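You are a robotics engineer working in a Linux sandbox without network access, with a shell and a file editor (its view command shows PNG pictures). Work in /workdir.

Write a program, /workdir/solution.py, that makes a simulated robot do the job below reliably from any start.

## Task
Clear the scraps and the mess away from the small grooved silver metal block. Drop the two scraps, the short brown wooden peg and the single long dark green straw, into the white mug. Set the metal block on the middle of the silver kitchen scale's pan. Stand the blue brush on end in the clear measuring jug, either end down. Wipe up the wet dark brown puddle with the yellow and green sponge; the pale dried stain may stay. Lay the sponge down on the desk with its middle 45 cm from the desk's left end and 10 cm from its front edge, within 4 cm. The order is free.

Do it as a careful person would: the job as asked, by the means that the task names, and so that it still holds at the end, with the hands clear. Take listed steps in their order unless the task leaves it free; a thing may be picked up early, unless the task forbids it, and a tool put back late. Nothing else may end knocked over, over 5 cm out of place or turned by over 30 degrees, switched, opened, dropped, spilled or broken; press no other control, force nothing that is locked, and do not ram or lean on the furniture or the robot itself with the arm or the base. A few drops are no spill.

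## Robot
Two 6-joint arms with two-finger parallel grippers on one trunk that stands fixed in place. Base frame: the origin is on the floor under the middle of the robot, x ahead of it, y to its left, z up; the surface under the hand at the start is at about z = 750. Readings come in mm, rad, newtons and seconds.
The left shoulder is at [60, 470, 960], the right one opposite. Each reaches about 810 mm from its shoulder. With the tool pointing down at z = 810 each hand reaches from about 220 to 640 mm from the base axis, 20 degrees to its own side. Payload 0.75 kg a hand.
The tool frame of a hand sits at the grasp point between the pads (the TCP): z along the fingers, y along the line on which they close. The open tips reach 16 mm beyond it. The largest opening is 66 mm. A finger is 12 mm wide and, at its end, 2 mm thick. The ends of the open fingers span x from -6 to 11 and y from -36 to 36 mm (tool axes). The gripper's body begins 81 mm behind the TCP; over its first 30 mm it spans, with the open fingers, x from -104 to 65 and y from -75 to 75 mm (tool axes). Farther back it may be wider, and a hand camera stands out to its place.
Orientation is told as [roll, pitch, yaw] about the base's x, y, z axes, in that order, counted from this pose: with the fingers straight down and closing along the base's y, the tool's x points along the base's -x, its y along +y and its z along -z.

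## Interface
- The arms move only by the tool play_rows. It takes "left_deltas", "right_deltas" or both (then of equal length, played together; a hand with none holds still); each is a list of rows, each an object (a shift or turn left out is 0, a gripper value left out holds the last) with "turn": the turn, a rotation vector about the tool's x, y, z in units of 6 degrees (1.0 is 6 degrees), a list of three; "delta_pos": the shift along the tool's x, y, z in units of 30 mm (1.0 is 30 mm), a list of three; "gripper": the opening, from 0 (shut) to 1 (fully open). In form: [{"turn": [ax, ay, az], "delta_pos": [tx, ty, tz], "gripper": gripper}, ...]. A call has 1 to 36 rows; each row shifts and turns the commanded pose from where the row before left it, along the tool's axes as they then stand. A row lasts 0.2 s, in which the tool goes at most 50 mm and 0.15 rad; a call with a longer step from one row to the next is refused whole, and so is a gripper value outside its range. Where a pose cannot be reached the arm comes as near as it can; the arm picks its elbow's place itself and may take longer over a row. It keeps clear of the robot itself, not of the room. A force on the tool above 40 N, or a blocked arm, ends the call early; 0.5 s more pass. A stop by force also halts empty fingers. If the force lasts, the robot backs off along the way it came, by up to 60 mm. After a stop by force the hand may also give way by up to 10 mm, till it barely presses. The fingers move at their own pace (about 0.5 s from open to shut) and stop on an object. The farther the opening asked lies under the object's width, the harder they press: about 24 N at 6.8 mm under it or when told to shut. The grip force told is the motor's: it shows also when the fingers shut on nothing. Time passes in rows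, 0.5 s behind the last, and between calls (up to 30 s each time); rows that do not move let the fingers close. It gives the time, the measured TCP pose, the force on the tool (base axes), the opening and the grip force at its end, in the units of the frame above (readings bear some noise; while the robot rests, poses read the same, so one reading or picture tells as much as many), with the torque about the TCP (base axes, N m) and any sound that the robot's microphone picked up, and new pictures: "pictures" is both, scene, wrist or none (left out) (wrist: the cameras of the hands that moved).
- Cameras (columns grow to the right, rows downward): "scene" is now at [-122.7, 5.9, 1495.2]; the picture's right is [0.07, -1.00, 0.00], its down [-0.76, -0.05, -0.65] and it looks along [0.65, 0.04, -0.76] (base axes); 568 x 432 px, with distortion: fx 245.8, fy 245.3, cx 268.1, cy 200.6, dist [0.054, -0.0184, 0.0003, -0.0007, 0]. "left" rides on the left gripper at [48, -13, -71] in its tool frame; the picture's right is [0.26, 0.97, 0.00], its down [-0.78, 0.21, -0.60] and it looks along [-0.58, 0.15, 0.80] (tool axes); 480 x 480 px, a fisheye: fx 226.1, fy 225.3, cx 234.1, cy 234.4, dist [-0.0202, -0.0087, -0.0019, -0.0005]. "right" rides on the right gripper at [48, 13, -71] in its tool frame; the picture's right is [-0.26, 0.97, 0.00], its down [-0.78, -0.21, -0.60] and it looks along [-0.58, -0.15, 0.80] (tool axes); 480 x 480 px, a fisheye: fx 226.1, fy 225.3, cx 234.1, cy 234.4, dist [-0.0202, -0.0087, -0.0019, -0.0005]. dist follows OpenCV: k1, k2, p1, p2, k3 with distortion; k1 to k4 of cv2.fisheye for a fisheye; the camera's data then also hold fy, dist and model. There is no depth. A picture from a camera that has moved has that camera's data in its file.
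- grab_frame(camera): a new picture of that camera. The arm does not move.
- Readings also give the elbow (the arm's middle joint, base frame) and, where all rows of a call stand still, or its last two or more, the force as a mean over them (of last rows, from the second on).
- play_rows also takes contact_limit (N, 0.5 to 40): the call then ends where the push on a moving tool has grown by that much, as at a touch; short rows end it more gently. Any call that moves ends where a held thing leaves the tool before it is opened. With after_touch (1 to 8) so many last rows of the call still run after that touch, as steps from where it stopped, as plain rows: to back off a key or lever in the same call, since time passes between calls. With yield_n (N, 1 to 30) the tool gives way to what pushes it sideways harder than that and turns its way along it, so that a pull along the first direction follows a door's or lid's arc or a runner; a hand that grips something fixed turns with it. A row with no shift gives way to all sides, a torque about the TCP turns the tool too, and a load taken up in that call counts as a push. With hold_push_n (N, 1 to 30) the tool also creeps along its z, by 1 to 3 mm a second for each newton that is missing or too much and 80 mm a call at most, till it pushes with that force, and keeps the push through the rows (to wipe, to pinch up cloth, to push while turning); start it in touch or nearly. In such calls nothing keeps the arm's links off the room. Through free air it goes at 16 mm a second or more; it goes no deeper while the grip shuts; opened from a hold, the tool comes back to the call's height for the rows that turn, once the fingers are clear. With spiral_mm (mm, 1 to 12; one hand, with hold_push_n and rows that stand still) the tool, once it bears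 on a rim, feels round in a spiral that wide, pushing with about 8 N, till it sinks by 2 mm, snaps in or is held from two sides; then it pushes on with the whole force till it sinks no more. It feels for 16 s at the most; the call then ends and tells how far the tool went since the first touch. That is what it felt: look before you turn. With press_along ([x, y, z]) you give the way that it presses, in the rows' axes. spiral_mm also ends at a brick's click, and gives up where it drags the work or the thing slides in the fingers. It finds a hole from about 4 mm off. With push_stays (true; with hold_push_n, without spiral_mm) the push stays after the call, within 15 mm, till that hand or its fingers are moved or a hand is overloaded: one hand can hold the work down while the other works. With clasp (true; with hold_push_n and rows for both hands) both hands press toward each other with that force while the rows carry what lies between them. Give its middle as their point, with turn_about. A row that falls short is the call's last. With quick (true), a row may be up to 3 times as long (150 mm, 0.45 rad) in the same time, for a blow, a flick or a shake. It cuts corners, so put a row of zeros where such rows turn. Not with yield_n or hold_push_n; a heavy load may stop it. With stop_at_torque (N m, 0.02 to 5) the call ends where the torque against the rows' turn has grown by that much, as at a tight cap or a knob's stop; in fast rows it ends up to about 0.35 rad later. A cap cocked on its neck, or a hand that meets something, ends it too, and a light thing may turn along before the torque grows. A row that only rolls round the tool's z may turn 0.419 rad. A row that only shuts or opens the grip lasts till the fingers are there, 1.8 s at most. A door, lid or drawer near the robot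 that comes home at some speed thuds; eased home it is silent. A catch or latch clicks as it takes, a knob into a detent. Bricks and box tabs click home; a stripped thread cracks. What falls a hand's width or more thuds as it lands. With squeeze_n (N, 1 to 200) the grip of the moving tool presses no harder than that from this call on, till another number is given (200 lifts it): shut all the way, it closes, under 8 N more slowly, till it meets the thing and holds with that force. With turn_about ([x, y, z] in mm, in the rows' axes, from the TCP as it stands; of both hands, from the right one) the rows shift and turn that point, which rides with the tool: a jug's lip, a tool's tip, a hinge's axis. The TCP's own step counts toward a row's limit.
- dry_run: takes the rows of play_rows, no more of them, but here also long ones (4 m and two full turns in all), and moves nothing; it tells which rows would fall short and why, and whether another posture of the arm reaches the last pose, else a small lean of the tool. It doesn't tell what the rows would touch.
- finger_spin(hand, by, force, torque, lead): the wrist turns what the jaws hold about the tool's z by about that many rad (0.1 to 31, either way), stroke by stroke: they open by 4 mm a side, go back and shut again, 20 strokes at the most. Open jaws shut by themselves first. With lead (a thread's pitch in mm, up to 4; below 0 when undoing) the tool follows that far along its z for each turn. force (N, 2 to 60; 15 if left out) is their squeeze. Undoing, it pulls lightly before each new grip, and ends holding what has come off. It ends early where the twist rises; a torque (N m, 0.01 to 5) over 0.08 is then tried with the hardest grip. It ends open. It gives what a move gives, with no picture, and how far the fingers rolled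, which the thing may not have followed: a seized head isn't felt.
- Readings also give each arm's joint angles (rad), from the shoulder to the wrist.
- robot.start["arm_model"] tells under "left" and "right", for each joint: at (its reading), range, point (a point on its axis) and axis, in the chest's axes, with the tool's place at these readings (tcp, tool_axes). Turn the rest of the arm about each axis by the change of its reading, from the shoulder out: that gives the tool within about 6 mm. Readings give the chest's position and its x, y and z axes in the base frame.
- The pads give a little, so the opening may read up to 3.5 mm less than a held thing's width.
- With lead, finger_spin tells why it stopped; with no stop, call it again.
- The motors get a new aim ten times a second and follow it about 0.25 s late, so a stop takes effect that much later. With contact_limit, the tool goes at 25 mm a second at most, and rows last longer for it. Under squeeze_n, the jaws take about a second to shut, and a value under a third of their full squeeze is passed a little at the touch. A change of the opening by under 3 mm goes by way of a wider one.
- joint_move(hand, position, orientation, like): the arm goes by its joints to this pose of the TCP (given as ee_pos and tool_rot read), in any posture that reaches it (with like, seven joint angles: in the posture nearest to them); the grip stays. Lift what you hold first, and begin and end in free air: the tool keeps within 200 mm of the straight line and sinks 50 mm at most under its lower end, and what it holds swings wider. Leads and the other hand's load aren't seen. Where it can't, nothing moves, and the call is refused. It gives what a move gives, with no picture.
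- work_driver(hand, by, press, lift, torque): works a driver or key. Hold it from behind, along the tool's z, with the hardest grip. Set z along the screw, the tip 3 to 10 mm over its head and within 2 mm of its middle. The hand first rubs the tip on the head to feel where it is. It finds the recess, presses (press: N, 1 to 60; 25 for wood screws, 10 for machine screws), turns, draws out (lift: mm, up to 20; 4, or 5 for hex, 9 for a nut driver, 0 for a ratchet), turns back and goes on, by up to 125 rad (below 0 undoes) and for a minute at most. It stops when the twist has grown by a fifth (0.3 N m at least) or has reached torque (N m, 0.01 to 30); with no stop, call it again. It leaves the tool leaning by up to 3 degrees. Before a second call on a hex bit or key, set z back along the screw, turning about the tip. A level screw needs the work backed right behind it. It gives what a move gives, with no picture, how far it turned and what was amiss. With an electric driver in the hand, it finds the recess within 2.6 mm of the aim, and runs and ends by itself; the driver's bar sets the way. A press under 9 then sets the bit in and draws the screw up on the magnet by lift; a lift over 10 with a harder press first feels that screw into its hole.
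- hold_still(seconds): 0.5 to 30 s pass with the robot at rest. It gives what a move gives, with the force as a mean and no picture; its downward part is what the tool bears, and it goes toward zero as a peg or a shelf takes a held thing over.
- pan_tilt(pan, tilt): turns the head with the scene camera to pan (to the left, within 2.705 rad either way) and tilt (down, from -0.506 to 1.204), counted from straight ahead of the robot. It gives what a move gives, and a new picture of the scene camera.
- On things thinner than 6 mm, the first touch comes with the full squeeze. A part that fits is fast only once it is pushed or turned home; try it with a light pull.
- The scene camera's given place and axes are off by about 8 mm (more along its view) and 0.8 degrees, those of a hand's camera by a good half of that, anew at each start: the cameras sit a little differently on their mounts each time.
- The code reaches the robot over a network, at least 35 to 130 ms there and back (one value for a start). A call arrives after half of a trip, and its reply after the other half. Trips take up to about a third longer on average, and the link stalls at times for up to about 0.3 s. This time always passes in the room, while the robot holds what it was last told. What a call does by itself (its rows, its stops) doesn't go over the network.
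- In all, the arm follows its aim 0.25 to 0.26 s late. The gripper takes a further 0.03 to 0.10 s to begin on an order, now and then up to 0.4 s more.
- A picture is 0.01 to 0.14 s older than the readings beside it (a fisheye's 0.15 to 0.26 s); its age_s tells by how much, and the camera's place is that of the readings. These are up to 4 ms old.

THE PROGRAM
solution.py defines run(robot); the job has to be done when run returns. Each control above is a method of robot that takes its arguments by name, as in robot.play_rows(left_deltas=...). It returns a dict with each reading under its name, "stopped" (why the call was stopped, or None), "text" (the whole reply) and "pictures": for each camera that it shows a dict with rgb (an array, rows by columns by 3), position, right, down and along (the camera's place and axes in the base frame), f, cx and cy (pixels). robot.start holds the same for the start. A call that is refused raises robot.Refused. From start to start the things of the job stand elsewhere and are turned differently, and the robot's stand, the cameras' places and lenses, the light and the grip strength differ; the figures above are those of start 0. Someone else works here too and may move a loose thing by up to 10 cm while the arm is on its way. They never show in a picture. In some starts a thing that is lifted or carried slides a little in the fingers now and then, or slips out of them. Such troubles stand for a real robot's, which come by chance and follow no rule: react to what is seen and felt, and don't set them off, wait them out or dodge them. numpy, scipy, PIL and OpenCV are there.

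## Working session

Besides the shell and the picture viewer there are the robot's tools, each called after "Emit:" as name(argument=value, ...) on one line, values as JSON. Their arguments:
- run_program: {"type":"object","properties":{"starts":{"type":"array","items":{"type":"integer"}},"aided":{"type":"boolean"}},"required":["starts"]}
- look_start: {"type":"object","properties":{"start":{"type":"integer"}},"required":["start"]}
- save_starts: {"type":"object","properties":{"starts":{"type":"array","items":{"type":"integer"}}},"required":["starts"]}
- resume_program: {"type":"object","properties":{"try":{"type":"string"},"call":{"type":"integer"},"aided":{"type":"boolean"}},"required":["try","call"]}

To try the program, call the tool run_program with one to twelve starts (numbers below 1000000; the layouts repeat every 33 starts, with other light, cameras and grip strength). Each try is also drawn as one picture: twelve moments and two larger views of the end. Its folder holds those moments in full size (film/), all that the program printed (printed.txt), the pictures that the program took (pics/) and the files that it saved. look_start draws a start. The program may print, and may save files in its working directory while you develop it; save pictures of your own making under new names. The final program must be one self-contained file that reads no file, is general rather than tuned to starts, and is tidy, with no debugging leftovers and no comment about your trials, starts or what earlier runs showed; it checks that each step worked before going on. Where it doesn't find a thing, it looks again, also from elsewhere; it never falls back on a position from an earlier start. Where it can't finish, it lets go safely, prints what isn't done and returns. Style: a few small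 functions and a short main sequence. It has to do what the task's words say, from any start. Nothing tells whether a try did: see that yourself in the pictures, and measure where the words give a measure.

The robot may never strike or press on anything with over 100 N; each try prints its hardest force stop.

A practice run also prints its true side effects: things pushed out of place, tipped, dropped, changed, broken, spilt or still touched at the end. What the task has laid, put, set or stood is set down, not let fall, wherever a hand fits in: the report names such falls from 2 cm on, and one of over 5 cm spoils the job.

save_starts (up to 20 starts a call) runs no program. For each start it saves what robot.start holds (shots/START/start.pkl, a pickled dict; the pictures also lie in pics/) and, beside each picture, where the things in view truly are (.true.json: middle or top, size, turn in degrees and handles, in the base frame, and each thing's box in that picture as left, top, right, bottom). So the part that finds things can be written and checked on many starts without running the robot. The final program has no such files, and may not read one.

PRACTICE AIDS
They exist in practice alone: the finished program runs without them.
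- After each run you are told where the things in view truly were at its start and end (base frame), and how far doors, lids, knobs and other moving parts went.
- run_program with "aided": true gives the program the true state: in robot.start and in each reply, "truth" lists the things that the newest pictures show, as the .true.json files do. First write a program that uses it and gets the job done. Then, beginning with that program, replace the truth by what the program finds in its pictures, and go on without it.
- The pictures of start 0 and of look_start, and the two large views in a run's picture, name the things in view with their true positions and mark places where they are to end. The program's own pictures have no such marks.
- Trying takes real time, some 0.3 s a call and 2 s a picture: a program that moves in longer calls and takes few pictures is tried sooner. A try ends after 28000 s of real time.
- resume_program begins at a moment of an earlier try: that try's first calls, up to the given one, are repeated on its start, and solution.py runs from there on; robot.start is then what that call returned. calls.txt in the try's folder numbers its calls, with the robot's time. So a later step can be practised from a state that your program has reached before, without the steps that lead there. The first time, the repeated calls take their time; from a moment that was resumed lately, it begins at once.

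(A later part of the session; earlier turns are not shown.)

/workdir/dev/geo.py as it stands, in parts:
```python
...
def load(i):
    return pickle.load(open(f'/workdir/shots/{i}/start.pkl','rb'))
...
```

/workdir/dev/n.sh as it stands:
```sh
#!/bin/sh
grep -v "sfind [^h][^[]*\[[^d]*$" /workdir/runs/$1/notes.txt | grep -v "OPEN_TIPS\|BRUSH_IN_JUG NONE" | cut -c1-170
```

```bash
cd /workdir && python - <<'E'
import pickle
for s in (16,20,22):
    L=pickle.load(open(f'runs/015_start{s}/log.pkl','rb'))
    keys=set()
    for i,(n,k,r) in enumerate(L):
        keys|=set(r.keys())
        if 'out of reach' in r['text']:
            ex=[kk for kk in r if kk not in L[1][2]]
            print(s,i,len(k.get('left_deltas',k.get('right_deltas',[]))),{e:str(r[e])[:230] for e in ex})
    print(keys)
L=pickle.load(open(f'runs/015_start22/log.pkl','rb'))
print(L[5][2]['text'])
for i,(n,k,r) in enumerate(L):
    if 'out of reach' in r['text']: print(r['text']); break
E
```

```text
16 28 36 {'left hand out of reach, approached as far as the arm can': 'row 8 (row 8: joint 5 at its end (1 is at the shoulder); short by 10.0 mm and 0.0 rad)'}
16 29 9 {'left hand out of reach, approached as far as the arm can': 'row 2 (row 2: joint 5 at its end (1 is at the shoulder); short by 14.0 mm and 0.105 rad)'}
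16 32 21 {'right hand out of reach, approached as far as the arm can': 'row 19 (row 19: the arm would meet the other arm; short by 27.0 mm and 0.052 rad)', "right joints allow a turn about the tool's z of": '[2.618, -3.316]'}
16 46 31 {'right hand out of reach, approached as far as the arm can': 'row 5 (row 5: the arm would meet the other arm; short by 17.0 mm and 0.0 rad)', "right joints allow a turn about the tool's z of": '[2.618, -3.316]'}
16 49 21 {'right hand out of reach, approached as far as the arm can': 'row 2 (row 2: the arm would meet the other arm; short by 27.0 mm and 0.035 rad)', "right joints allow a turn about the tool's z of": '[2.618, -3.316]'}
16 67 30 {'right hand out of reach, approached as far as the arm can': 'row 6 (row 6: the arm would meet the other arm; short by 5.0 mm and 0.0 rad)', "right joints allow a turn about the tool's z of": '[2.618, -3.316]'}
16 70 21 {'right hand out of reach, approached as far as the arm can': 'row 2 (row 2: the arm would meet the other arm; short by 28.0 mm and 0.052 rad)', "right joints allow a turn about the tool's z of": '[2.618, -3.316]'}
16 71 2 {'right hand out of reach, approached as far as the arm can': 'row 1 (row 1: the arm would meet the other arm; short by 21.0 mm and 0.0 rad)', "right joints allow a turn about the tool's z of": '[2.618, -3.316]'}
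16 73 5 {'right hand out of reach, approached as far as the arm can': 'row 1 (row 1: the arm would meet the other arm; short by 9.0 mm and 0.035 rad)', "right joints allow a turn about the tool's z of": '[2.618, -3.316]'}
16 75 2 {'right hand out of reach, approached as far as the arm can': 'row 1 (row 1: the arm would meet the other arm; short by 22.0 mm and 0.017 rad)', "right joints allow a turn about the tool's z of": '[2.618, -3.316]'}
16 77 2 {'right hand out of reach, approached as far as the arm can': 'row 1 (row 1: the arm would meet the other arm; short by 27.0 mm and 0.0 rad)', "right joints allow a turn about the tool's z of": '[2.618, -3.316]'}
16 94 35 {'right hand out of reach, approached as far as the arm can': 'row 6 (row 6: the arm would meet the other arm; short by 25.0 mm and 0.0 rad)', "right joints allow a turn about the tool's z of": '[2.618, -3.316]'}
16 97 21 {'right hand out of reach, approached as far as the arm can': 'row 2 (row 2: the arm would meet the other arm; short by 30.0 mm and 0.052 rad)', "right joints allow a turn about the tool's z of": '[2.618, -3.316]'}
16 98 3 {'right hand out of reach, approached as far as the arm can': 'row 1 (row 1: the arm would meet the other arm; short by 11.0 mm and 0.0 rad)', "right joints allow a turn about the tool's z of": '[2.618, -3.316]'}
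16 111 32 {'right hand out of reach, approached as far as the arm can': 'row 6 (row 6: the arm would meet the other arm; short by 26.0 mm and 0.0 rad)', "right joints allow a turn about the tool's z of": '[2.793, -3.316]'}
16 114 30 {'left hand out of reach, approached as far as the arm can': 'row 4 (row 4: joint 6 at its end (1 is at the shoulder); short by 6.0 mm and 0.035 rad)'}
16 117 36 {'left hand out of reach, approached as far as the arm can': 'row 3 (row 3: joint 5, 6 at its end (1 is at the shoulder); short by 16.0 mm and 0.0 rad)'}
16 120 31 {'left hand out of reach, approached as far as the arm can': 'row 2 (row 2: joint 5, 6 at its end (1 is at the shoulder); short by 17.0 mm and 0.087 rad)'}
16 123 36 {'left hand out of reach, approached as far as the arm can': 'row 4 (row 4: joint 5, 6 at its end (1 is at the shoulder); short by 9.0 mm and 0.0 rad)'}
16 124 1 {'left hand out of reach, approached as far as the arm can': 'row 1 (row 1: joint 5 at its end (1 is at the shoulder); short by 14.0 mm and 0.07 rad)'}
16 127 32 {'left hand out of reach, approached as far as the arm can': 'row 2 (row 2: joint 5, 6 at its end (1 is at the shoulder); short by 9.0 mm and 0.052 rad)'}
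16 130 36 {'left hand out of reach, approached as far as the arm can': 'row 4 (row 4: joint 5, 6 at its end (1 is at the shoulder); short by 28.0 mm and 0.0 rad)'}
16 131 2 {'left hand out of reach, approached as far as the arm can': 'row 1 (row 1: joint 5 at its end (1 is at the shoulder); short by 10.0 mm and 0.052 rad)'}
16 134 30 {'left hand out of reach, approached as far as the arm can': 'row 2 (row 2: joint 6 at its end (1 is at the shoulder); short by 6.0 mm and 0.035 rad)'}
16 135 4 {'left hand out of reach, approached as far as the arm can': 'row 2 (row 2: the arm would meet the other arm; short by 21.0 mm and 0.0 rad)', 'the right wrist leant on something, up to 5 N': ''}
16 137 5 {'left hand out of reach, approached as far as the arm can': 'row 1 (row 1: joint 6 at its end (1 is at the shoulder); short by 7.0 mm and 0.035 rad)', 'the right wrist leant on something, up to 4 N': ''}
16 139 2 {'left hand out of reach, approached as far as the arm can': 'row 1 (row 1: joint 5, 6 at its end (1 is at the shoulder); short by 15.0 mm and 0.017 rad)'}
16 141 2 {'left hand out of reach, approached as far as the arm can': 'row 1 (row 1: joint 5, 6 at its end (1 is at the shoulder); short by 28.0 mm and 0.0 rad)'}
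16 144 22 {'left hand out of reach, approached as far as the arm can': 'row 3 (row 3: the arm would meet the other arm; short by 11.0 mm and 0.0 rad)'}
16 145 1 {'left hand out of reach, approached as far as the arm can': 'row 1 (row 1: the arm would meet the other arm; short by 4.0 mm and 0.0 rad)'}
16 146 1 {'left hand out of reach, approached as far as the arm can': 'row 1 (row 1: the arm would meet the other arm; short by 4.0 mm and 0.0 rad)'}
16 147 36 {'left hand out of reach, approached as far as the arm can': 'row 1 (row 1: joint 5, 6 at its end (1 is at the shoulder); short by 4.0 mm and 0.0 rad)'}
16 148 12 {'left hand out of reach, approached as far as the arm can': 'row 1 (row 1: joint 5 at its end (1 is at the shoulder); short by 17.0 mm and 0.087 rad)'}
16 151 16 {'left hand out of reach, approached as far as the arm can': 'row 2 (row 2: joint 6 at its end (1 is at the shoulder); short by 21.0 mm and 0.07 rad)'}
16 154 21 {'left hand out of reach, approached as far as the arm can': 'row 3 (row 3: joint 5, 6 at its end (1 is at the shoulder); short by 30.0 mm and 0.0 rad)'}
16 157 15 {'left hand out of reach, approached as far as the arm can': 'row 2 (row 2: joint 5, 6 at its end (1 is at the shoulder); short by 24.0 mm and 0.07 rad)'}
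16 158 3 {'left hand out of reach, approached as far as the arm can': 'row 2 (row 2: the arm would meet the other arm; short by 23.0 mm and 0.0 rad)'}
16 160 20 {'left hand out of reach, approached as far as the arm can': 'row 1 (row 1: joint 5 at its end (1 is at the shoulder); short by 29.0 mm and 0.0 rad)'}
16 163 16 {'left hand out of reach, approached as far as the arm can': 'row 2 (row 2: joint 6 at its end (1 is at the shoulder); short by 21.0 mm and 0.052 rad)'}
16 164 3 {'left hand out of reach, approached as far as the arm can': 'row 1 (row 1: the arm would meet the other arm; short by 16.0 mm and 0.0 rad)'}
16 166 20 {'left hand out of reach, approached as far as the arm can': 'row 1 (row 1: joint 5, 6 at its end (1 is at the shoulder); short by 21.0 mm and 0.0 rad)'}
16 169 15 {'left hand out of reach, approached as far as the arm can': 'row 2 (row 2: joint 5, 6 at its end (1 is at the shoulder); short by 25.0 mm and 0.087 rad)'}
16 170 3 {'left hand out of reach, approached as far as the arm can': 'row 1 (row 1: the arm would meet the other arm; short by 14.0 mm and 0.0 rad)'}
16 172 20 {'left hand out of reach, approached as far as the arm can': 'row 1 (row 1: joint 5, 6 at its end (1 is at the shoulder); short by 26.0 mm and 0.0 rad)'}
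16 204 24 {'left hand out of reach, approached as far as the arm can': 'row 3 (row 3: joint 2 at its end (1 is at the shoulder); short by 11.0 mm and 0.0 rad)'}
16 225 21 {'right hand out of reach, approached as far as the arm can': 'row 9 (row 9: joint 2 at its end (1 is at the shoulder); short by 31.0 mm and 0.052 rad)', "right joints allow a turn about the tool's z of": '[2.793, -3.316]'}
16 226 3 {'right hand out of reach, approached as far as the arm can': 'row 1 (row 1: joint 2 at its end (1 is at the shoulder); short by 7.0 mm and 0.0 rad)', "right joints allow a turn about the tool's z of": '[2.793, -3.316]'}
16 228 4 {'right hand out of reach, approached as far as the arm can': "row 3 (row 3: the arm would meet the robot's body; short by 13.0 mm and 0.0 rad)", "right joints allow a turn about the tool's z of": '[2.094, 0.0]'}
16 230 2 {'right hand out of reach, approached as far as the arm can': "row 2 (row 2: the arm would meet the robot's body; short by 27.0 mm and 0.0 rad)", "right joints allow a turn about the tool's z of": '[2.094, 0.0]'}
16 235 6 {'right hand out of reach, approached as far as the arm can': "row 1 (row 1: the arm would meet the robot's body; short by 5.0 mm and 0.0 rad)", "right joints allow a turn about the tool's z of": '[2.094, 0.0]'}
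16 252 1 {'right hand out of reach, approached as far as the arm can': "row 1 (row 1: the arm would meet the robot's body; short by 3.0 mm and 0.0 rad)", "right joints allow a turn about the tool's z of": '[1.92, 0.0]'}
16 253 31 {'right hand out of reach, approached as far as the arm can': 'row 7 (row 7: the arm is stretched; short by 22.0 mm and 0.0 rad)', "right joints allow a turn about the tool's z of": '[2.967, -3.142]'}
16 256 21 {'right hand out of reach, approached as far as the arm can': 'row 3 (row 3: the arm is stretched; short by 20.0 mm and 0.035 rad)', "right joints allow a turn about the tool's z of": '[2.967, -3.142]'}
16 278 30 {'right hand out of reach, approached as far as the arm can': 'row 7 (row 7: the arm is stretched; short by 4.0 mm and 0.0 rad)', "right joints allow a turn about the tool's z of": '[2.967, -2.967]'}
16 281 31 {'left hand out of reach, approached as far as the arm can': 'row 7 (row 7: joint 6 at its end (1 is at the shoulder); short by 5.0 mm and 0.035 rad)'}
16 284 36 {'left hand out of reach, approached as far as the arm can': 'row 17 (row 17: the arm is stretched; short by 13.0 mm and 0.07 rad)'}
16 287 31 {'left hand out of reach, approached as far as the arm can': 'row 8 (row 8: joint 6 at its end (1 is at the shoulder); short by 13.0 mm and 0.07 rad)'}
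16 290 36 {'left hand out of reach, approached as far as the arm can': 'row 5 (row 5: joint 6 at its end (1 is at the shoulder); short by 27.0 mm and 0.0 rad)'}
16 293 16 {'left hand out of reach, approached as far as the arm can': 'row 2 (row 2: joint 6 at its end (1 is at the shoulder); short by 25.0 mm and 0.087 rad)'}
16 294 3 {'left hand out of reach, approached as far as the arm can': 'row 1 (row 1: joint 6 at its end (1 is at the shoulder); short by 17.0 mm and 0.0 rad)'}
16 296 21 {'left hand out of reach, approached as far as the arm can': 'row 1 (row 1: joint 6 at its end (1 is at the shoulder); short by 19.0 mm and 0.0 rad)'}
16 299 16 {'left hand out of reach, approached as far as the arm can': 'row 2 (row 2: joint 6 at its end (1 is at the shoulder); short by 28.0 mm and 0.087 rad)'}
16 300 3 {'left hand out of reach, approached as far as the arm can': 'row 1 (row 1: joint 6 at its end (1 is at the shoulder); short by 17.0 mm and 0.0 rad)'}
16 302 21 {'left hand out of reach, approached as far as the arm can': 'row 1 (row 1: joint 6 at its end (1 is at the shoulder); short by 20.0 mm and 0.0 rad)'}
16 319 16 {'left hand out of reach, approached as far as the arm can': 'row 15 (row 15: the arm is stretched; short by 21.0 mm and 0.07 rad)'}
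16 320 3 {'left hand out of reach, approached as far as the arm can': 'row 1 (row 1: the arm is stretched; short by 11.0 mm and 0.0 rad)'}
16 322 22 {'left hand out of reach, approached as far as the arm can': 'row 1 (row 1: the arm is stretched; short by 26.0 mm and 0.0 rad)'}
{'chest position', 'right hand out of reach, approached as far as the arm can', 'left_moment', 'text', 'left_joint angles', 'right_mean force', 'head pan, tilt', 'the right wrist leant on something, up to 7 N', 'pictures', 'arm_model', 'right_elbow', 't', 'the right wrist leant on something, up to 4 N', 'right_joint angles', 'right_moment', 'chest axes', 'the right wrist leant on something, up to 8 N', 'left_tool_rot', "left joints allow a turn about the tool's z of", 'left_wrist_force', "right joints allow a turn about the tool's z of", 'left_mean force', 'left_grip_force', 'right_tool_rot', 'right_ee_pos', 'stopped', 'left hand out of reach, approached as far as the arm can', 'the right wrist leant on something, up to 5 N', 'left_ee_pos', 'right_grip_force', 'right_wrist_force', 'right_grip_width', 'taken', 'left_elbow', 'left_grip_width'}
{'chest position', 'left_moment', 'text', 'left_joint angles', 'right_mean force', 'head pan, tilt', 'pictures', 'arm_model', 'right_elbow', 'stopped in row 2 (left hand)', 't', 'right_joint angles', 'right_moment', 'chest axes', 'stopped in row 1 (left hand)', 'left_tool_rot', "left joints allow a turn about the tool's z of", 'left_wrist_force', "right joints allow a turn about the tool's z of", 'left_mean force', 'left_grip_force', 'right_tool_rot', 'right_ee_pos', 'stopped', 'left_ee_pos', 'right_grip_force', 'stopped in row 3 (left hand)', 'right_wrist_force', 'right_grip_width', 'taken', 'left_elbow', 'left_grip_width'}
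22 232 36 {'left hand out of reach, approached as far as the arm can': 'row 7 (row 7: joint 6 at its end (1 is at the shoulder); short by 20.0 mm and 0.017 rad)', 'stops so far': '1, the hardest at 40 N'}
22 236 10 {'left hand out of reach, approached as far as the arm can': 'row 10 (row 10: joint 6 at its end (1 is at the shoulder); short by 29.0 mm and 0.035 rad)', 'stops so far': '1, the hardest at 40 N'}
22 239 6 {'left hand out of reach, approached as far as the arm can': 'row 6 (row 6: joint 6 at its end (1 is at the shoulder); short by 12.0 mm and 0.017 rad)', 'stops so far': '2, the hardest at 86 N', 'stopped in row 6 (left hand)': 'the force on the tool passed its limit at 86 N (the readings are from after the stop); the commanded pose is now the measured one'}
22 246 6 {'left hand out of reach, approached as far as the arm can': "row 6 (row 6: the arm would meet the robot's body; short by 12.0 mm and 0.0 rad)", 'stops so far': '2, the hardest at 86 N'}
{'chest position', 'left_moment', 'text', 'left_joint angles', 'right_mean force', 'stops so far', 'head pan, tilt', 'pictures', 'stopped in row 4 (left hand)', 'arm_model', 'right_elbow', 't', 'right_joint angles', 'right_moment', 'chest axes', 'stopped in row 1 (left hand)', 'left_tool_rot', "left joints allow a turn about the tool's z of", 'left_wrist_force', "right joints allow a turn about the tool's z of", 'left_mean force', 'stopped in row 6 (left hand)', 'left_grip_force', 'right_tool_rot', 'right_ee_pos', 'stopped', 'left hand out of reach, approached as far as the arm can', 'left_ee_pos', 'right_grip_force', 'right_wrist_force', 'right_grip_width', 'taken', 'left_elbow', 'left_grip_width'}
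t: 22.2
left_ee_pos: [362.8, 176.3, 952.0]
left_tool_rot: [-0.011, 0.246, 2.702]
left_wrist_force: [-9.8, 11.7, -1.5]
left_moment: [0.26, 0.14, 0.03]
left_grip_width: 66.1
left_grip_force: 0.1
left_joint angles: [0.819, 0.122, 0.0, 1.806, -0.12, 0.991, -2.707]
left_elbow: [124.9, 400.1, 1250.2]
right_ee_pos: [250.9, -449.6, 1079.0]
right_tool_rot: [0.0, 0.005, 0.0]
right_wrist_force: [4.1, 0.3, 1.4]
right_moment: [-0.09, 0.11, 0.02]
right_grip_width: 66.1
right_grip_force: 0.1
right_joint angles: [0.105, -0.548, 0.0, 2.012, 0.002, 1.682, 0.105]
right_elbow: [-45.2, -481.0, 1247.0]
left joints allow a turn about the tool's z of: [0.349, -5.76]
chest position: [-0.1, -0.0, 960.1]
chest axes: [[1.0, 0.0, 0.0], [0.0, 1.0, 0.0], [0.0, 0.0, 1.0]]
head pan, tilt: [0.3, 0.92]
t: 409.6
left_ee_pos: [419.0, 443.4, 963.2]
left_tool_rot: [0.005, 0.222, -3.089]
left_wrist_force: [0.9, -2.2, -10.8]
left_moment: [-0.15, -0.42, 0.77]
left_grip_width: 65.8
left_grip_force: 0.0
left_joint angles: [0.089, -0.079, 0.0, 2.011, -0.031, 0.99, -2.988]
left_elbow: [96.0, 467.1, 1263.7]
left hand out of reach, approached as far as the arm can: row 7 (row 7: joint 6 at its end (1 is at the shoulder); short by 20.0 mm and 0.017 rad)
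right_ee_pos: [250.0, -450.6, 1080.1]
right_tool_rot: [-0.002, 0.002, 0.002]
right_wrist_force: [0.6, 0.1, 0.3]
right_moment: [0.02, -0.02, -0.04]
right_grip_width: 64.7
right_grip_force: 0.0
right_joint angles: [0.103, -0.552, 0.0, 2.012, -0.002, 1.684, 0.101]
right_elbow: [-45.9, -481.1, 1247.1]
left joints allow a turn about the tool's z of: [0.0, -6.109]
chest position: [-0.1, -0.0, 960.1]
chest axes: [[1.0, 0.0, 0.0], [0.0, 1.0, 0.0], [0.0, 0.0, 1.0]]
head pan, tilt: [0.3, 0.92]
stops so far: 1, the hardest at 40 N
```

```bash
cd /workdir && sh dev/n.sh 015_start22 | head -150
```

```text
   #3 wet 209 [259. 303.] [307. 354.]
#3 SURVEY t 4.9 ['block', 'brush', 'peg', 'sponge', 'straw'] wet 209
   plan right -inf [380.  150.9 769.2 -31.3 -20. ] room -41.1 
   plan left 23.47 [367.7 158.4 769.8 148.7 -15. ] room 11.26 
   plan left 23.47 [367.7 158.4 769.8 148.7 -15. ] room 11.26 
   #8 wfind block  [361.1 170.1 750. ] -19.33 1.43 d [-12.2  15.1]
   #10 wfind block  [372.6 180.  750. ] -17.67 1.37 d [11.5  9.9]
   #12 wfind block  [375.4 178.4 750. ] -17.5 1.39 d [ 2.8 -1.6]
#19 lower left free [-0.4  0.1  0.2]
#20 PICKED block left w 37.4 33.7 offset [ 2.1 23.4] floor 0.0
   plan left -208.24 [312.5  94.8 769.9 -56.  -15. ] room 20.6 
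#25 lower left touch [-0.5 -1.   9.4]
   #29 wet 209 [259. 303.] [304. 354.]
#29 SURVEY t 59.8 ['block', 'brush', 'peg', 'sponge', 'straw'] wet 209
   plan right 24.09 [313.1 102.5 770.6 112.8  25. ] room 18.78 
   #33 wfind block  [310.3 109.  750. ] 21.83 1.42 d [-1.1  2.3]
   #35 wfind block  [309.6 108.7 750. ] 21.67 1.23 d [-0.7 -0.3]
#44 lower right free [ 1.1  0.6 -0.9]
#45 PICKED block right w 36.8 33.4 offset [-1.8  2. ] floor 0.0
   plan right 46.27 [397.9 -72.9 787.4  49.8  25. ] room 72.15 
#53 lower right touch [1.7 2.2 2.7]
   #57 sfind BLOCK_ON_PAN  [415.3 -70.9 768. ] -39.17 0.58 d [15.5 -2.6]
   #57 wet 209 [259. 303.] [304. 354.]
#57 SURVEY t 107.1 ['block', 'brush', 'peg', 'sponge', 'straw'] wet 209 block off [15.5 -2.6  0. ]
   plan right 14.95 [416.9 -69.  789.   50.8   0. ] room 5.0 
   plan left -6.16 [411.9 -68.1 788.6 -39.2  25. ] room 1.83 
   plan right 14.95 [416.9 -69.  789.   50.8   0. ] room 5.0 
   #61 wfind BLOCK_ON_PAN  [406.7 -60.5 768. ] -40.83 0.71 d [-6.9  8.4]
   #63 wfind BLOCK_ON_PAN  [403.  -62.3 768. ] -40.0 0.59 d [-3.8 -1.8]
#70 lower right free [-2.2 -1.3  0.4]
#71 PICKED block right w 36.8 32.6 offset [-12.4   8.6] floor 0.0
   plan right 50.0 [401.2 -66.  789.1  49.8   0. ] room 48.54 
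#78 lower right touch [0.8 2.  0.1]
   #82 sfind BLOCK_ON_PAN  [408.  -67.5 768. ] -40.0 0.55 d [9.4 0.8]
   #82 wet 207 [259. 303.] [304. 354.]
#82 SURVEY t 150.7 ['block', 'brush', 'peg', 'sponge', 'straw'] wet 207 block off [9.4 0.8 0. ]
   plan left 37.62 [357.7  70.7 766.  174.7   0. ] room 21.86 
   plan right 15.24 [362.3  70.3 765.1  -5.3  30. ] room 16.09 
   plan left 37.62 [357.7  70.7 766.  174.7   0. ] room 21.86 
   #86 wfind peg  [360.3  92.  750. ] 11.5 0.55 d [-9.9 -1.1]
   #88 wfind peg  [363.6  97.4 750. ] 12.33 0.52 d [3.3 5.4]
   #90 wfind peg  [365.4  94.5 750. ] 12.0 0.53 d [ 1.8 -2.9]
#99 lower left touch [ 1.7 -2.3  2.2]
#100 PICKED peg left w 7.5 32.9 offset [-2.7 24.7] floor 2.2
   #103 wfind MUG_FROM_ABOVE  [439.3 320.3 757.4] 0.0 0.64 d [-19.2 -37.3]
   #106 wfind MUG_FROM_ABOVE  [430.6 324.5 755.9] 0.0 0.6 d [-8.7  4.2]
#110 lower left free [ 1.8  0.6 -0.4]
   #114 sfind BLOCK_ON_PAN  [408.  -67.5 768. ] -40.0 0.55 d [8.1 0.8]
   #114 wet 208 [259. 303.] [307. 354.]
#114 SURVEY t 209.9 ['block', 'brush', 'sponge', 'straw'] wet 208 block off [8.1 0.8 0. ]
   plan left 26.81 [338.7 223.  764.8 -70.3 -15. ] room 15.32 
   plan right -inf [315.9 286.6 763.4 -70.3 -25. ] room 10.06 
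   plan left 26.81 [338.7 223.  764.8 -70.3 -15. ] room 15.32 
   #118 wfind straw  [303.2 277.4 752.2] -58.07 0.87 d [-19.5 -13.5]
   #120 wfind straw  [305.5 278.8 752.2] -58.4 0.8 d [2.4 1.4]
#128 STOP stopped in row 1 (left hand): the force on the tool passed its limit at 40 N (the readings are from after the stop); the commanded pose is now the mea
PRINT #128 the left arm was stopped: stopped in row 1 (left hand): the force on the tool passed its limit at 40 N (the readings are from after the stop); the commanded po
   #130 sfind BLOCK_ON_PAN  [408.  -67.5 768. ] -40.0 0.55 d [9.1 0.8]
   #130 wet 209 [259. 303.] [304. 354.]
#130 SURVEY t 241.3 ['block', 'brush', 'sponge', 'straw'] wet 209 block off [9.1 0.8 0. ]
   plan left 27.38 [338.7 223.  764.8 -71.  -15. ] room 15.9 
   plan right -inf [316.7 286.8 763.4 -71.  -25. ] room 10.06 
   plan left 27.38 [338.7 223.  764.8 -71.  -15. ] room 15.9 
   #134 wfind straw  [303.3 277.8 752.2] -57.87 0.88 d [-19.8 -13.2]
   #136 wfind straw  [305.1 278.9 752.2] -58.47 0.82 d [1.7 1.1]
#144 lower left touch [ 0.6 -0.1  3.6]
#145 PICKED straw left w 4.6 32.9 offset [-18.4  11.9] floor 5.79
   #148 wfind MUG_FROM_ABOVE  [432.9 316.1 758. ] 0.0 0.66 d [-16.9 -34.4]
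   #151 wfind MUG_FROM_ABOVE  [424.8 319.5 754.9] 0.0 0.51 d [-8.1  3.3]
   plan left 49.5 [420.9 307.2 906.7 -80.   63. ] room 32.89 
#155 lower left free [ 0.8 -0.4  0.4]
   #159 sfind BLOCK_ON_PAN  [408.  -67.5 768. ] -40.17 0.55 d [8.4 0.8]
   #159 wet 228 [259. 303.] [310. 354.]
#159 SURVEY t 293.4 ['block', 'brush', 'sponge'] wet 228 block off [8.4 0.8 0. ]
   plan left -49.99 [461.1 433.  780.   -3.6   0. ] room -16.65 
   plan right -inf [466.4 432.6 778.2  -3.6 -20. ] room -19.27 
   plan left -49.99 [461.1 433.  780.   -3.6   0. ] room -16.65 
   #163 wfind sponge  [447.6 422.8 755.8] 6.0 0.67 d [ -8.2 -33.8]
   #165 wfind sponge  [444.9 432.4 755.8] 8.0 0.45 d [-2.8  9.6]
   #167 wfind sponge  [446.4 432.8 755.8] 8.0 0.47 d [1.5 0.4]
   #169 wfind sponge  [448.3 433.4 755.8] 8.0 0.47 d [1.9 0.6]
#180 lower left free [ 2.9 -0.5  0.9]
#181 PICKED sponge left w 46.7 3.6 offset [-10.4   0.2] floor 5.79
   plan left 35.39 [317.8 101.2 780.5 -74.7   0. ] room 23.79 
   plan left 42.03 [ 272.9  351.8  780.5 -165.     0. ] room 28.75 
#182 STOP stopped in row 4 (left hand): the held thing left the tool; the commanded pose is now the measured one
PRINT #182 the left arm was stopped: stopped in row 4 (left hand): the held thing left the tool; the commanded pose is now the measured one
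   #185 sfind BLOCK_ON_PAN  [408.  -67.5 768. ] -40.0 0.55 d [9.1 0.8]
   #185 wet 226 [259. 303.] [310. 354.]
#185 SURVEY t 327.5 ['block', 'brush', 'sponge'] wet 226 block off [9.1 0.8 0. ]
   plan left -47.85 [437.4 435.  780.2  -9.8  10. ] room -14.12 
   plan right -inf [457.2 431.5 778.2  -9.8 -20. ] room -16.67 
   plan left -47.85 [437.4 435.  780.2  -9.8  10. ] room -14.12 
   #189 wfind sponge  [436.3 428.  755.8] 3.6 0.55 d [ -6.6 -22.5]
   #191 wfind sponge  [432.6 439.5 755.8] 4.8 0.37 d [-3.8 11.5]
   #193 wfind sponge  [434.2 441.3 755.8] 4.8 0.37 d [1.6 1.8]
#205 lower left free [ 0.5 -0.4  0.7]
#206 PICKED sponge left w 46.7 2.9 offset [-15.3   8.4] floor 5.79
   plan left 33.98 [313.8 117.5 780.7 -74.7  10. ] room 22.38 
   plan left 43.08 [287.8 299.6 780.7  30.   10. ] room 33.47 
#207 STOP stopped in row 4 (left hand): the held thing left the tool; the commanded pose is now the measured one
PRINT #207 the left arm was stopped: stopped in row 4 (left hand): the held thing left the tool; the commanded pose is now the measured one
   #210 sfind BLOCK_ON_PAN  [408.  -67.5 768. ] -40.0 0.55 d [8.4 0.8]
   #210 wet 226 [259. 303.] [310. 354.]
#210 SURVEY t 363.9 ['block', 'brush', 'sponge'] wet 226 block off [8.4 0.8 0. ]
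   plan left -14.57 [422.3 441.1 778.8 165.  -15. ] room 0.95 
   plan right -inf [447.8 434.2 778.2 -15.  -20. ] room -18.83 
   plan left -14.57 [422.3 441.1 778.8 165.  -15. ] room 0.95 
   #214 wfind sponge  [434.4 431.3 755.8] -2.4 0.65 d [  4.5 -16.9]
   #217 wfind sponge  [436.9 447.8 755.8] -1.6 0.41 d [ 2.5 16.5]
   #219 wfind sponge  [438.3 445.3 755.8] -0.0 0.5 d [ 1.4 -2.5]
#229 lower left touch [ 4.2 -0.8  6.1]
PRINT #231 the fingers missed the sponge
   #234 sfind BLOCK_ON_PAN  [408.  -67.5 768. ] -40.0 0.55 d [8.1 0.8]
   #234 wet 226 [259. 303.] [310. 354.]
#234 SURVEY t 412.1 ['block', 'brush', 'peg', 'sponge'] wet 226 block off [8.1 0.8 0. ]
   plan left 6.07 [422.9 450.9 780.2  -9.6  10. ] room 3.87 
   plan right -inf [442.7 447.6 778.2  -9.6 -20. ] room -9.93 
   plan left 6.07 [422.9 450.9 780.2  -9.6  10. ] room 3.87 
   #238 wfind sponge  [427.4 488.1 755.8] 5.0 0.26 d [ 2.8 27.2]
#239 STOP stopped in row 6 (left hand): the force on the tool passed its limit at 86 N (the readings are from after the stop); the commanded pose is now the mea
PRINT #239 the left arm was stopped: stopped in row 6 (left hand): the force on the tool passed its limit at 86 N (the readings are from after the stop); the commanded po
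   #241 sfind BLOCK_ON_PAN  [408.  -67.5 768. ] -40.0 0.55 d [8.1 0.8]
   #241 wet 227 [259. 303.] [310. 354.]
#241 SURVEY t 435.0 ['block', 'brush', 'peg', 'sponge'] wet 227 block off [8.1 0.8 0. ]
   plan left 27.08 [237.1 197.6 769.7  90.7  -5. ] room 94.51 
   plan right -inf [237.2 185.9 768.2 -89.3 -20. ] room 47.74 
   plan left 27.08 [237.1 197.6 769.7  90.7  -5. ] room 94.51 
   #245 wfind BRUSH_HANDLE  [244.8 115.1 755.8] -78.67 0.9 d [17.  -5.6]
   #247 wfind BRUSH_HANDLE  [257.5 122.7 755.8] -77.42 0.94 d [12.7  7.6]
   #249 wfind BRUSH_HANDLE  [260.1 120.7 755.8] -77.75 0.93 d [ 2.6 -2. ]
#255 lower left free [-0.   1.3  0.5]
#256 PICKED brush left w 23.8 32.9 offset [21.9 12. ] floor 5.79
   plan left 38.38 [520.3 121.4 965.6 -90.   78.4] room 19.88 
   #260 sfind jug  [521.4 146.8 750. ] 0.0 0.52 d [-0.9 -0.2]
   #260 sfind hanging  [541.7 153.  908.3] 0.0 0.66 d [ 28.  -16.3]
   #262 sfind jug  [521.4 146.8 750. ] 0.0 0.51 d [0. 0.]
   #262 sfind hanging  [527.2 147.  921.6] 0.0 0.65 d [ 31.6 -16.8]
#264 lower left touch [-3.1 -0.2 17.6]
   #265 sfind jug  [521.4 146.8 750. ] 0.0 0.53 d [0. 0.]
#270 lower left touch [-0.3 -0.   8.3]
   #274 sfind BLOCK_ON_PAN  [407.9 -67.5 768. ] -40.0 0.55 d [7.6 0.8]
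   #274 sfind BRUSH_IN_JUG  [548.6 162.8 750. ] -165.33 0.57 d [30.  16.2]
   #274 wet 231 [259. 303.] [310. 354.]
#274 SURVEY t 494.2 ['block', 'peg', 'sponge', 'standing brush'] wet 231 block off [7.6 0.8 0. ]
   plan left -132.16 [442.1 379.3 764.8  45.7 -15. ] room -41.67 
   plan right -inf [437.4 374.5 764.2  45.7 -20. ] room -45.51 
   plan left -132.16 [442.1 379.3 764.8  45.7 -15. ] room -41.67 
   #278 wfind peg  [413.1 347.5 755.8] 50.0 0.34 d [-12.3 -33.4]
   #280 wfind peg NONE [379.9 369.2 755.8] 90.33 0.15 d [-33.2  21.7]
```

```bash
cd /workdir && cat dev/align.py dev/geo.py; python - <<'E'
import pickle,numpy as np
np.set_printoptions(precision=1,suppress=True,linewidth=200)
out=pickle.load(open('dev/poses.pkl','rb'))
print(len(out))
for d,h,q,p,R,x,dt,g,n,sd in out:
    print(d[4:],h[0],np.degrees(q[[0,1,3,4,5,6]]).round(),'p',p,'dt',dt,'rot',x[3:],'tool',R.T@x[3:],g,n)
E
```

```text
import sys; sys.path.insert(0,'/workdir/dev')
from geo import *; from base import *
from scipy.optimize import least_squares
from scipy.ndimage import map_coordinates, gaussian_filter
def moved(c,x):
    c=dict(c); Q=Rot.from_rotvec(np.radians(x[3:6])).as_matrix()
    c['position']=c['position']+x[:3]
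    for k in('right','down','along'): c[k]=Q@c[k]
    return c
def rays(c,uv):
    uv=np.asarray(uv,float); a=(uv[...,0]-c['cx'])/c['f']; b=(uv[...,1]-c['cy'])/c['fy']; rd=np.hypot(a,b)+1e-9; k=c['dist']; th=rd.copy()
    for _ in range(8): th=rd/(1+k[0]*th**2+k[1]*th**4+k[2]*th**6+k[3]*th**8)
    s=np.sin(th)/rd
    return (a*s)[...,None]*c['right']+(b*s)[...,None]*c['down']+np.cos(th)[...,None]*c['along']
def hit(c,uv,z):
    d=rays(c,uv); return c['position']+d*((z-c['position'][2])/d[...,2])[...,None]
def feat(rgb):
    l=np.log(rgb.astype(float)+12); return np.stack([l[...,0]-l[...,2],l[...,0]-l[...,1],0.35*l.mean(-1)],-1)
def fingers(c,hand):
    m=np.zeros((480,480),np.uint8)
    for p in ([(172,155),(175,200),(100,420),(0,420),(0,175)],[(310,190),(285,225),(315,430),(480,430),(480,265)]):
        p=np.array(p)
        if hand=='right': p[:,0]=470-p[:,0]
        cv2.fillPoly(m,[p],1)
    yy,xx=np.mgrid[:480,:480]; m[np.hypot(xx-c['cx'],yy-c['cy'])>228]=1; m[430:]=1
    return m
def make_ref():
    L=pickle.load(open(f'/workdir/runs/004_start0/log.pkl','rb'))
    c=[r['pictures']['left'] for t,r in L[2:] if 'left' in r.get('pictures',{})][1]
    px=lambda *p:(np.array(p,float)+.5)/4-.5
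    u=np.array([np.cos(np.radians(110)),np.sin(np.radians(110))])
    def res(x):
        k=moved(c,x)
        a,b=hit(k,px((749,551),(1244,523)),753)[:,:2]; p,q=hit(k,px((302,498),(299,657)),754)[:,:2]
        return np.r_[(a+b)/2-[319,218],(b-a)@[u[1],-u[0]],(p+q)/2-[364,25],p[1]-q[1],hit(k,px((432,604)),770)[0,:2]-[362,82],.5*(hit(k,px((1790,601)),750)[0,:2]-[210,500]),
            hit(k,px((640,77),(1040,130),(1490,335)),750)[:,0]-210,.3*(hit(k,px((1730,752),(1650,897)),750)[:,1]-500),.5*(hit(k,px((180,340),(166,560),(176,770)),768)[:,1]+25)],(np.linalg.norm(a-b),np.linalg.norm(p-q))
    s=least_squares(lambda x:res(x)[0],np.zeros(6)); print(s.x,res(s.x))
    return moved(c,s.x)
def scale_ref():
    pass
if __name__=='__main__':
    c=make_ref(); pickle.dump(c,open('dev/ref.pkl','wb'))
    cv2.imwrite('view/a.png',topview(c,z=751,x=(180,480),y=(-60,540),res=.5)[...,::-1])
import numpy as np, cv2, json, pickle
def project(cam,P):
    P=np.asarray(P,float)
    d=P-np.asarray(cam['position'],float)
    x=d@np.asarray(cam['right']);y=d@np.asarray(cam['down']);z=d@np.asarray(cam['along'])
    k=cam['dist']
    if cam['model']=='fisheye':
        r=np.hypot(x,y)+1e-9; th=np.arctan2(r,z)
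        td=th*(1+k[0]*th**2+k[1]*th**4+k[2]*th**6+k[3]*th**8)
        u,v=td*x/r,td*y/r
    else:
        a,b=x/z,y/z; r2=a*a+b*b
        g=1+k[0]*r2+k[1]*r2**2+k[4]*r2**3
        u=a*g+2*k[2]*a*b+k[3]*(r2+2*a*a); v=b*g+k[2]*(r2+2*b*b)+2*k[3]*a*b
    return np.stack([cam['cx']+cam['f']*u,cam['cy']+cam['fy']*v],-1)
def topview(cam,z=750,x=(180,720),y=(-300,620),res=1.0):
    xs=np.arange(x[1],x[0],-res); ys=np.arange(y[1],y[0],-res)
    X,Y=np.meshgrid(xs,ys,indexing='ij')
    uv=project(cam,np.stack([X,Y,np.full_like(X,z)],-1)).astype(np.float32)
    return cv2.remap(cam['rgb'],uv[...,0],uv[...,1],cv2.INTER_CUBIC)
def load(i):
    return pickle.load(open(f'/workdir/shots/{i}/start.pkl','rb'))
def truth(i):
    T={}
    for c in ['scene','left','right']:
        for t in json.load(open(f'/workdir/shots/{i}/pics/000_{c}.true.json'))['things']: T[t['name']]=t
    return T
57
start0 l [45.  5. 98.  0. 76. 45.] p [330.1 199.7 986.1] dt [ 5.  14.9 -1.3] rot [-0.7  2.1  0.8] tool [ 0.7  2.1 -0.8] 99 117
start0 l [ 45.  11. 107.   0.  62.  45.] p [330.8 198.4 905.7] dt [ 7.3 12.6 -0.4] rot [-0.4  2.9  1.1] tool [ 0.4  2.9 -1.1] 92 100
start0 l [ 45.  11. 106.  -0.  62.   1.] p [331.2 198.  906.4] dt [6.5 6.8 1. ] rot [0.7 2.6 1. ] tool [ 1.3  2.3 -1. ] 67 84
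start0 l [ 50.  10. 108.  -0.  62. -39.] p [301.4 179.  906. ] dt [3.9 5.8 0.9] rot [1.1 2.3 1. ] tool [ 2.3  1.2 -1. ] 98 128
start0 l [ 54.  14.  98.  -0.  68. -81.] p [302.2 139.5 926. ] dt [3.1 5.1 0.6] rot [1.4 2.5 0.9] tool [ 2.7 -0.7 -0.9] 85 101
start0 l [50. 15. 94. -0. 70. 95.] p [329.7 147.6 936.1] dt [ 4.  10.3  1.6] rot [1.1 1.8 0.7] tool [-2.1  0.5 -0.7] 86 99
start0 l [52. 23. 93. -0. 64.  8.] p [331.5 119.7 885. ] dt [32.4 -3.9 10.3] rot [ 1.6 11.6  2.3] tool [ 7.   9.4 -2.4] 57 69
start0 l [52. 24. 99. -0. 56.  8.] p [322.9 129.2 844.9] dt [18.9 -0.5 10.6] rot [1.2 8.9 2.2] tool [ 5.4  7.1 -2.2] 49 66
start0 l [55. 33. 72. -0. 75. 10.] p [352.2  59.1 905.9] dt [11.4  0.5  8.6] rot [3.5 4.1 1.5] tool [ 0.4  5.4 -1.5] 54 63
start0 l [56. 25. 97. -7. 37. 16.] p [352.1  59.  855.8] dt [ 8.7  8.5 -1.8] rot [1.  2.6 1.3] tool [ 0.6  2.6 -1.6] 35 44
start0 l [ 52.  -3. 118.   5.  40. -12.] p [301.4 148.8 954.9] dt [-6.8  9.6 23.5] rot [3.8 1.9 0.7] tool [-0.5  4.2 -0.5] 59 72
start0 l [54. 24. 79. -2. 96. -6.] p [301.8 149.  954.4] dt [6.9 5.3 1.9] rot [1.2 2.3 0.7] tool [ 1.5  2.2 -0.2] 130 152
start0 l [ 35. -15. 133.  -0.  61. -25.] p [261.2 327.7 924.3] dt [5.1 4.9 0.1] rot [0.  3.3 1.3] tool [ 2.8  1.7 -1.3] 101 132
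start0 l [ 45.  11. 106.  -0.  62.  45.] p [331.3 198.1 905.7] dt [ 7.  13.  -0.5] rot [-0.5  2.8  1.2] tool [ 0.4  2.8 -1.2] 95 102
start0 r [57. 36. 58. -1. 87. 13.] p [343.6 -31.  950.2] dt [ -5.4 -39.   25.1] rot [10.   1.7 -0.4] tool [-8.3 -5.8  0.5] 49 74
start0 r [60. 42. 56. -1. 82.  1.] p [333.1  -1.2 901.5] dt [ -0.5 -12.5  20.7] rot [2.8 4.2 0.5] tool [-5.1 -0.3 -0.5] 41 56
start0 r [ 60.  44.  60.  -1.  76. -30.] p [333.1  -1.6 860.3] dt [-2.  -6.6 10.4] rot [ 0.2  2.  -0.8] tool [-2.  -0.2  0.8] 94 115
start0 r [60. 44. 56. -1. 82. 60.] p [331.8  -2.2 885.3] dt [-7.6 -1.3 20.1] rot [3.1 2.9 1. ] tool [-3.1  2.9 -1. ] 43 71
start0 r [62. 42. 64. -2. 55.  3.] p [340.9  57.2 867.8] dt [-15.2  -9.7  13.3] rot [ 2.4  0.6 -0.7] tool [-1.4 -1.8  1.2] 29 34
start2 l [45.  6. 97. -0. 77. 45.] p [332.3 199.9 987.1] dt [10.6  9.  -5.1] rot [-0.2  1.1  1.1] tool [ 0.2  1.1 -1.1] 111 121
start2 l [ 45.  11. 106.  -0.  63.  45.] p [332.  198.8 907.9] dt [ 9.4  6.2 -3.7] rot [-0.1  1.2  1.1] tool [ 0.1  1.2 -1.1] 88 101
start2 l [ 45.  11. 106.  -0.  62.   0.] p [333.1 197.9 906.1] dt [ 7.6 -1.8 -3.4] rot [0.7 1.  1. ] tool [ 0.2  1.2 -1. ] 62 80
start2 l [ 50.  10. 107.  -0.  61. -39.] p [303.7 177.9 906.1] dt [ 1.9 -4.5 -2. ] rot [0.7 0.5 1.1] tool [ 0.5  0.7 -1.1] 102 128
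start2 l [ 54.  14.  98.  -0.  68. -81.] p [303.1 137.6 925.2] dt [-0.8 -2.  -2.7] rot [0.1 1.3 1. ] tool [ 1.  -0.9 -1. ] 86 102
start2 l [50. 15. 94. -0. 70. 95.] p [331.3 147.7 936.6] dt [ 7.7  7.6 -2.3] rot [1.  1.2 0.8] tool [-1.5  0.2 -0.8] 87 98
start2 l [52. 23. 92. -0. 64.  8.] p [332.7 120.  885.8] dt [ 35.7 -13.5   6.4] rot [ 1.1 10.4  2.6] tool [ 6.5  8.2 -2.6] 54 71
start2 l [52. 24. 98. -0. 57.  8.] p [323.9 128.3 846.8] dt [ 23.  -14.7   8.5] rot [1.5 8.3 2.7] tool [ 4.8  7.  -2.7] 55 64
start2 l [55. 33. 71. -0. 75. 10.] p [353.1  58.7 905.9] dt [ 8.8 -2.3 -3.9] rot [0.7 0.7 0.8] tool [ 0.   1.  -0.8] 59 66
start2 l [56. 26. 97. -7. 38. 16.] p [352.9  58.9 856.7] dt [ 8.3 -3.6 -4.3] rot [0.4 0.1 0.8] tool [-0.5  0.3 -0.7] 37 42
start2 l [ 52.  -3. 118.   5.  40. -12.] p [300.4 148.2 956.2] dt [-4.9 -3.3 23.3] rot [3.5 1.  1.1] tool [-1.3  3.5 -0.6] 51 71
start2 l [54. 24. 79. -2. 96. -6.] p [302.5 150.2 955.9] dt [ 7.3 -2.  -3.4] rot [0.9 0.7 0.6] tool [ 0.4  1.2 -0.6] 138 149
start2 l [ 35. -16. 133.  -0.  61. -25.] p [260.  328.6 926.5] dt [ 7.3 -2.7 -3. ] rot [0.1 1.8 1.1] tool [ 1.5  1.1 -1.1] 97 127
start2 l [ 45.  11. 106.  -0.  62.  45.] p [332.5 197.6 905.9] dt [ 9.7  6.  -3.7] rot [0.  1.3 1.1] tool [-0.   1.3 -1.1] 86 100
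start2 r [57. 36. 58. -0. 87. 12.] p [343.1 -32.1 952.1] dt [  4.5 -17.7  11.4] rot [ 8.9 -0.3 -1.5] tool [-6.1 -6.6  1.5] 51 73
start2 r [60. 42. 56. -1. 82.  0.] p [333.   -1.8 900.3] dt [15.6  9.7  5.8] rot [ 1.5  4.5 -1.1] tool [-4.6  1.   1. ] 41 49
start2 r [ 60.  44.  60.  -1.  76. -30.] p [332.5  -1.3 860.4] dt [ 0.3 10.  -4.3] rot [ 1.   0.1 -1.3] tool [-0.2 -1.   1.3] 86 109
start2 r [60. 44. 56. -1. 82. 60.] p [331.   -3.2 885.8] dt [3.5 1.3 2.9] rot [ 3.8 -0.   0.2] tool [-3.8 -0.  -0.3] 45 72
start2 r [63. 42. 64. -2. 55.  3.] p [340.7  58.3 871.4] dt [ 1.4  9.6 -2.2] rot [ 1.7 -0.1 -1.1] tool [-0.3 -1.5  1.3] 36 45
start11 l [45.  6. 97. -0. 77. 45.] p [332.  199.1 983.7] dt [-0.2  0.4  5.5] rot [-4.3  0.6 -0. ] tool [ 4.3  0.6 -0. ] 115 127
start11 l [ 45.  11. 106.  -0.  62.  45.] p [331.8 199.2 904.9] dt [ 0.6 -2.7  6.2] rot [-4.   0.9  0.6] tool [ 4.   0.9 -0.6] 93 105
start11 l [ 45.  11. 106.  -0.  62.   0.] p [332.5 199.1 905.1] dt [-3.  -6.3  6.6] rot [-3.2 -0.   0.3] tool [ 2.2 -2.3 -0.4] 80 99
start11 l [ 50.  10. 108.  -1.  62. -39.] p [301.9 179.7 904.9] dt [-5.3 -6.9  7. ] rot [-3.5  0.1  0.5] tool [ 0.1 -3.5 -0.5] 94 125
start11 l [ 54.  14.  98.  -1.  67. -81.] p [301.2 139.7 924.5] dt [-5.4 -6.1  7.2] rot [-3.9  0.9  0.2] tool [-2.1 -3.4 -0.2] 81 105
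start11 l [50. 15. 94. -1. 70. 95.] p [330.2 149.6 935. ] dt [-2.3 -6.2  7.5] rot [-2.7  0.7 -0.2] tool [1.4 2.4 0.2] 95 107
start11 l [52. 23. 92. -1. 64.  8.] p [332.6 119.7 885. ] dt [ 26.5 -18.4  19.6] rot [-3.3 10.9  2.1] tool [10.   5.4 -2.1] 50 67
start11 l [52. 24. 99. -1. 56.  8.] p [322.8 130.9 844.7] dt [ 13.6 -13.4  18.9] rot [-4.5  9.1  2. ] tool [ 9.6  3.2 -2.1] 46 64
start11 l [55. 33. 71. -1. 76. 10.] p [353.8  59.2 906.6] dt [ -0.8 -13.9  17.3] rot [-0.7  2.3  0.9] tool [ 2.1  1.1 -0.9] 55 66
start11 l [56. 26. 97. -7. 38. 16.] p [353.4  60.1 853.7] dt [-4.9 -7.4  9.4] rot [-2.5 -0.2  0.8] tool [ 1.3 -1.9 -1.3] 36 42
start11 l [ 51.  -3. 118.   5.  40. -12.] p [300.2 150.5 953.1] dt [ -0.9 -14.7  44.2] rot [1.7 2.7 3.2] tool [-0.   2.8 -3.6] 47 68
start11 l [54. 24. 79. -3. 96. -6.] p [301.8 149.7 953.7] dt [-4.8 -7.7  3.7] rot [-3.7  1.  -0.3] tool [ 2.5 -2.7  1.2] 135 149
start11 l [ 35. -15. 133.  -0.  61. -25.] p [261.9 328.5 923.9] dt [-1.9 -6.2  4.6] rot [-3.8  0.   0.9] tool [ 1.9 -3.3 -0.9] 92 128
start11 l [ 45.  11. 106.  -0.  62.  45.] p [331.9 200.4 904.4] dt [ 0.4 -2.7  5.5] rot [-3.9  0.9  0.6] tool [ 3.9  0.9 -0.7] 94 101
start11 r [57. 34. 59.  0. 86. 12.] p [340.9 -30.5 959.6] dt [ -1.3 -28.9  24.2] rot [10.  -0.4 -0.7] tool [-6.8 -7.3  0.7] 52 79
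start11 r [60. 41. 56.  0. 82.  0.] p [332.    0.4 909.5] dt [13.8  3.1 22.5] rot [ 2.3  5.1 -0.1] tool [-5.5  0.6  0.2] 60 71
start11 r [ 60.  43.  60.   0.  76. -30.] p [331.9   0.9 870.5] dt [-5.8  5.6  5.8] rot [ 0.9 -0.9 -0.4] tool [ 0.9 -0.9  0.4] 98 120
start11 r [60. 43. 56.  0. 82. 60.] p [330.1  -1.7 892.2] dt [-3.5 -0.6 16. ] rot [ 4.  -0.1  1. ] tool [-4.  -0.1 -1. ] 46 77
start11 r [62. 41. 64. -1. 55.  3.] p [341.2  60.9 882.9] dt [-9.1  5.7  9. ] rot [ 1.6 -1.4 -0.7] tool [ 0.7 -2.1  0.6] 34 39
```

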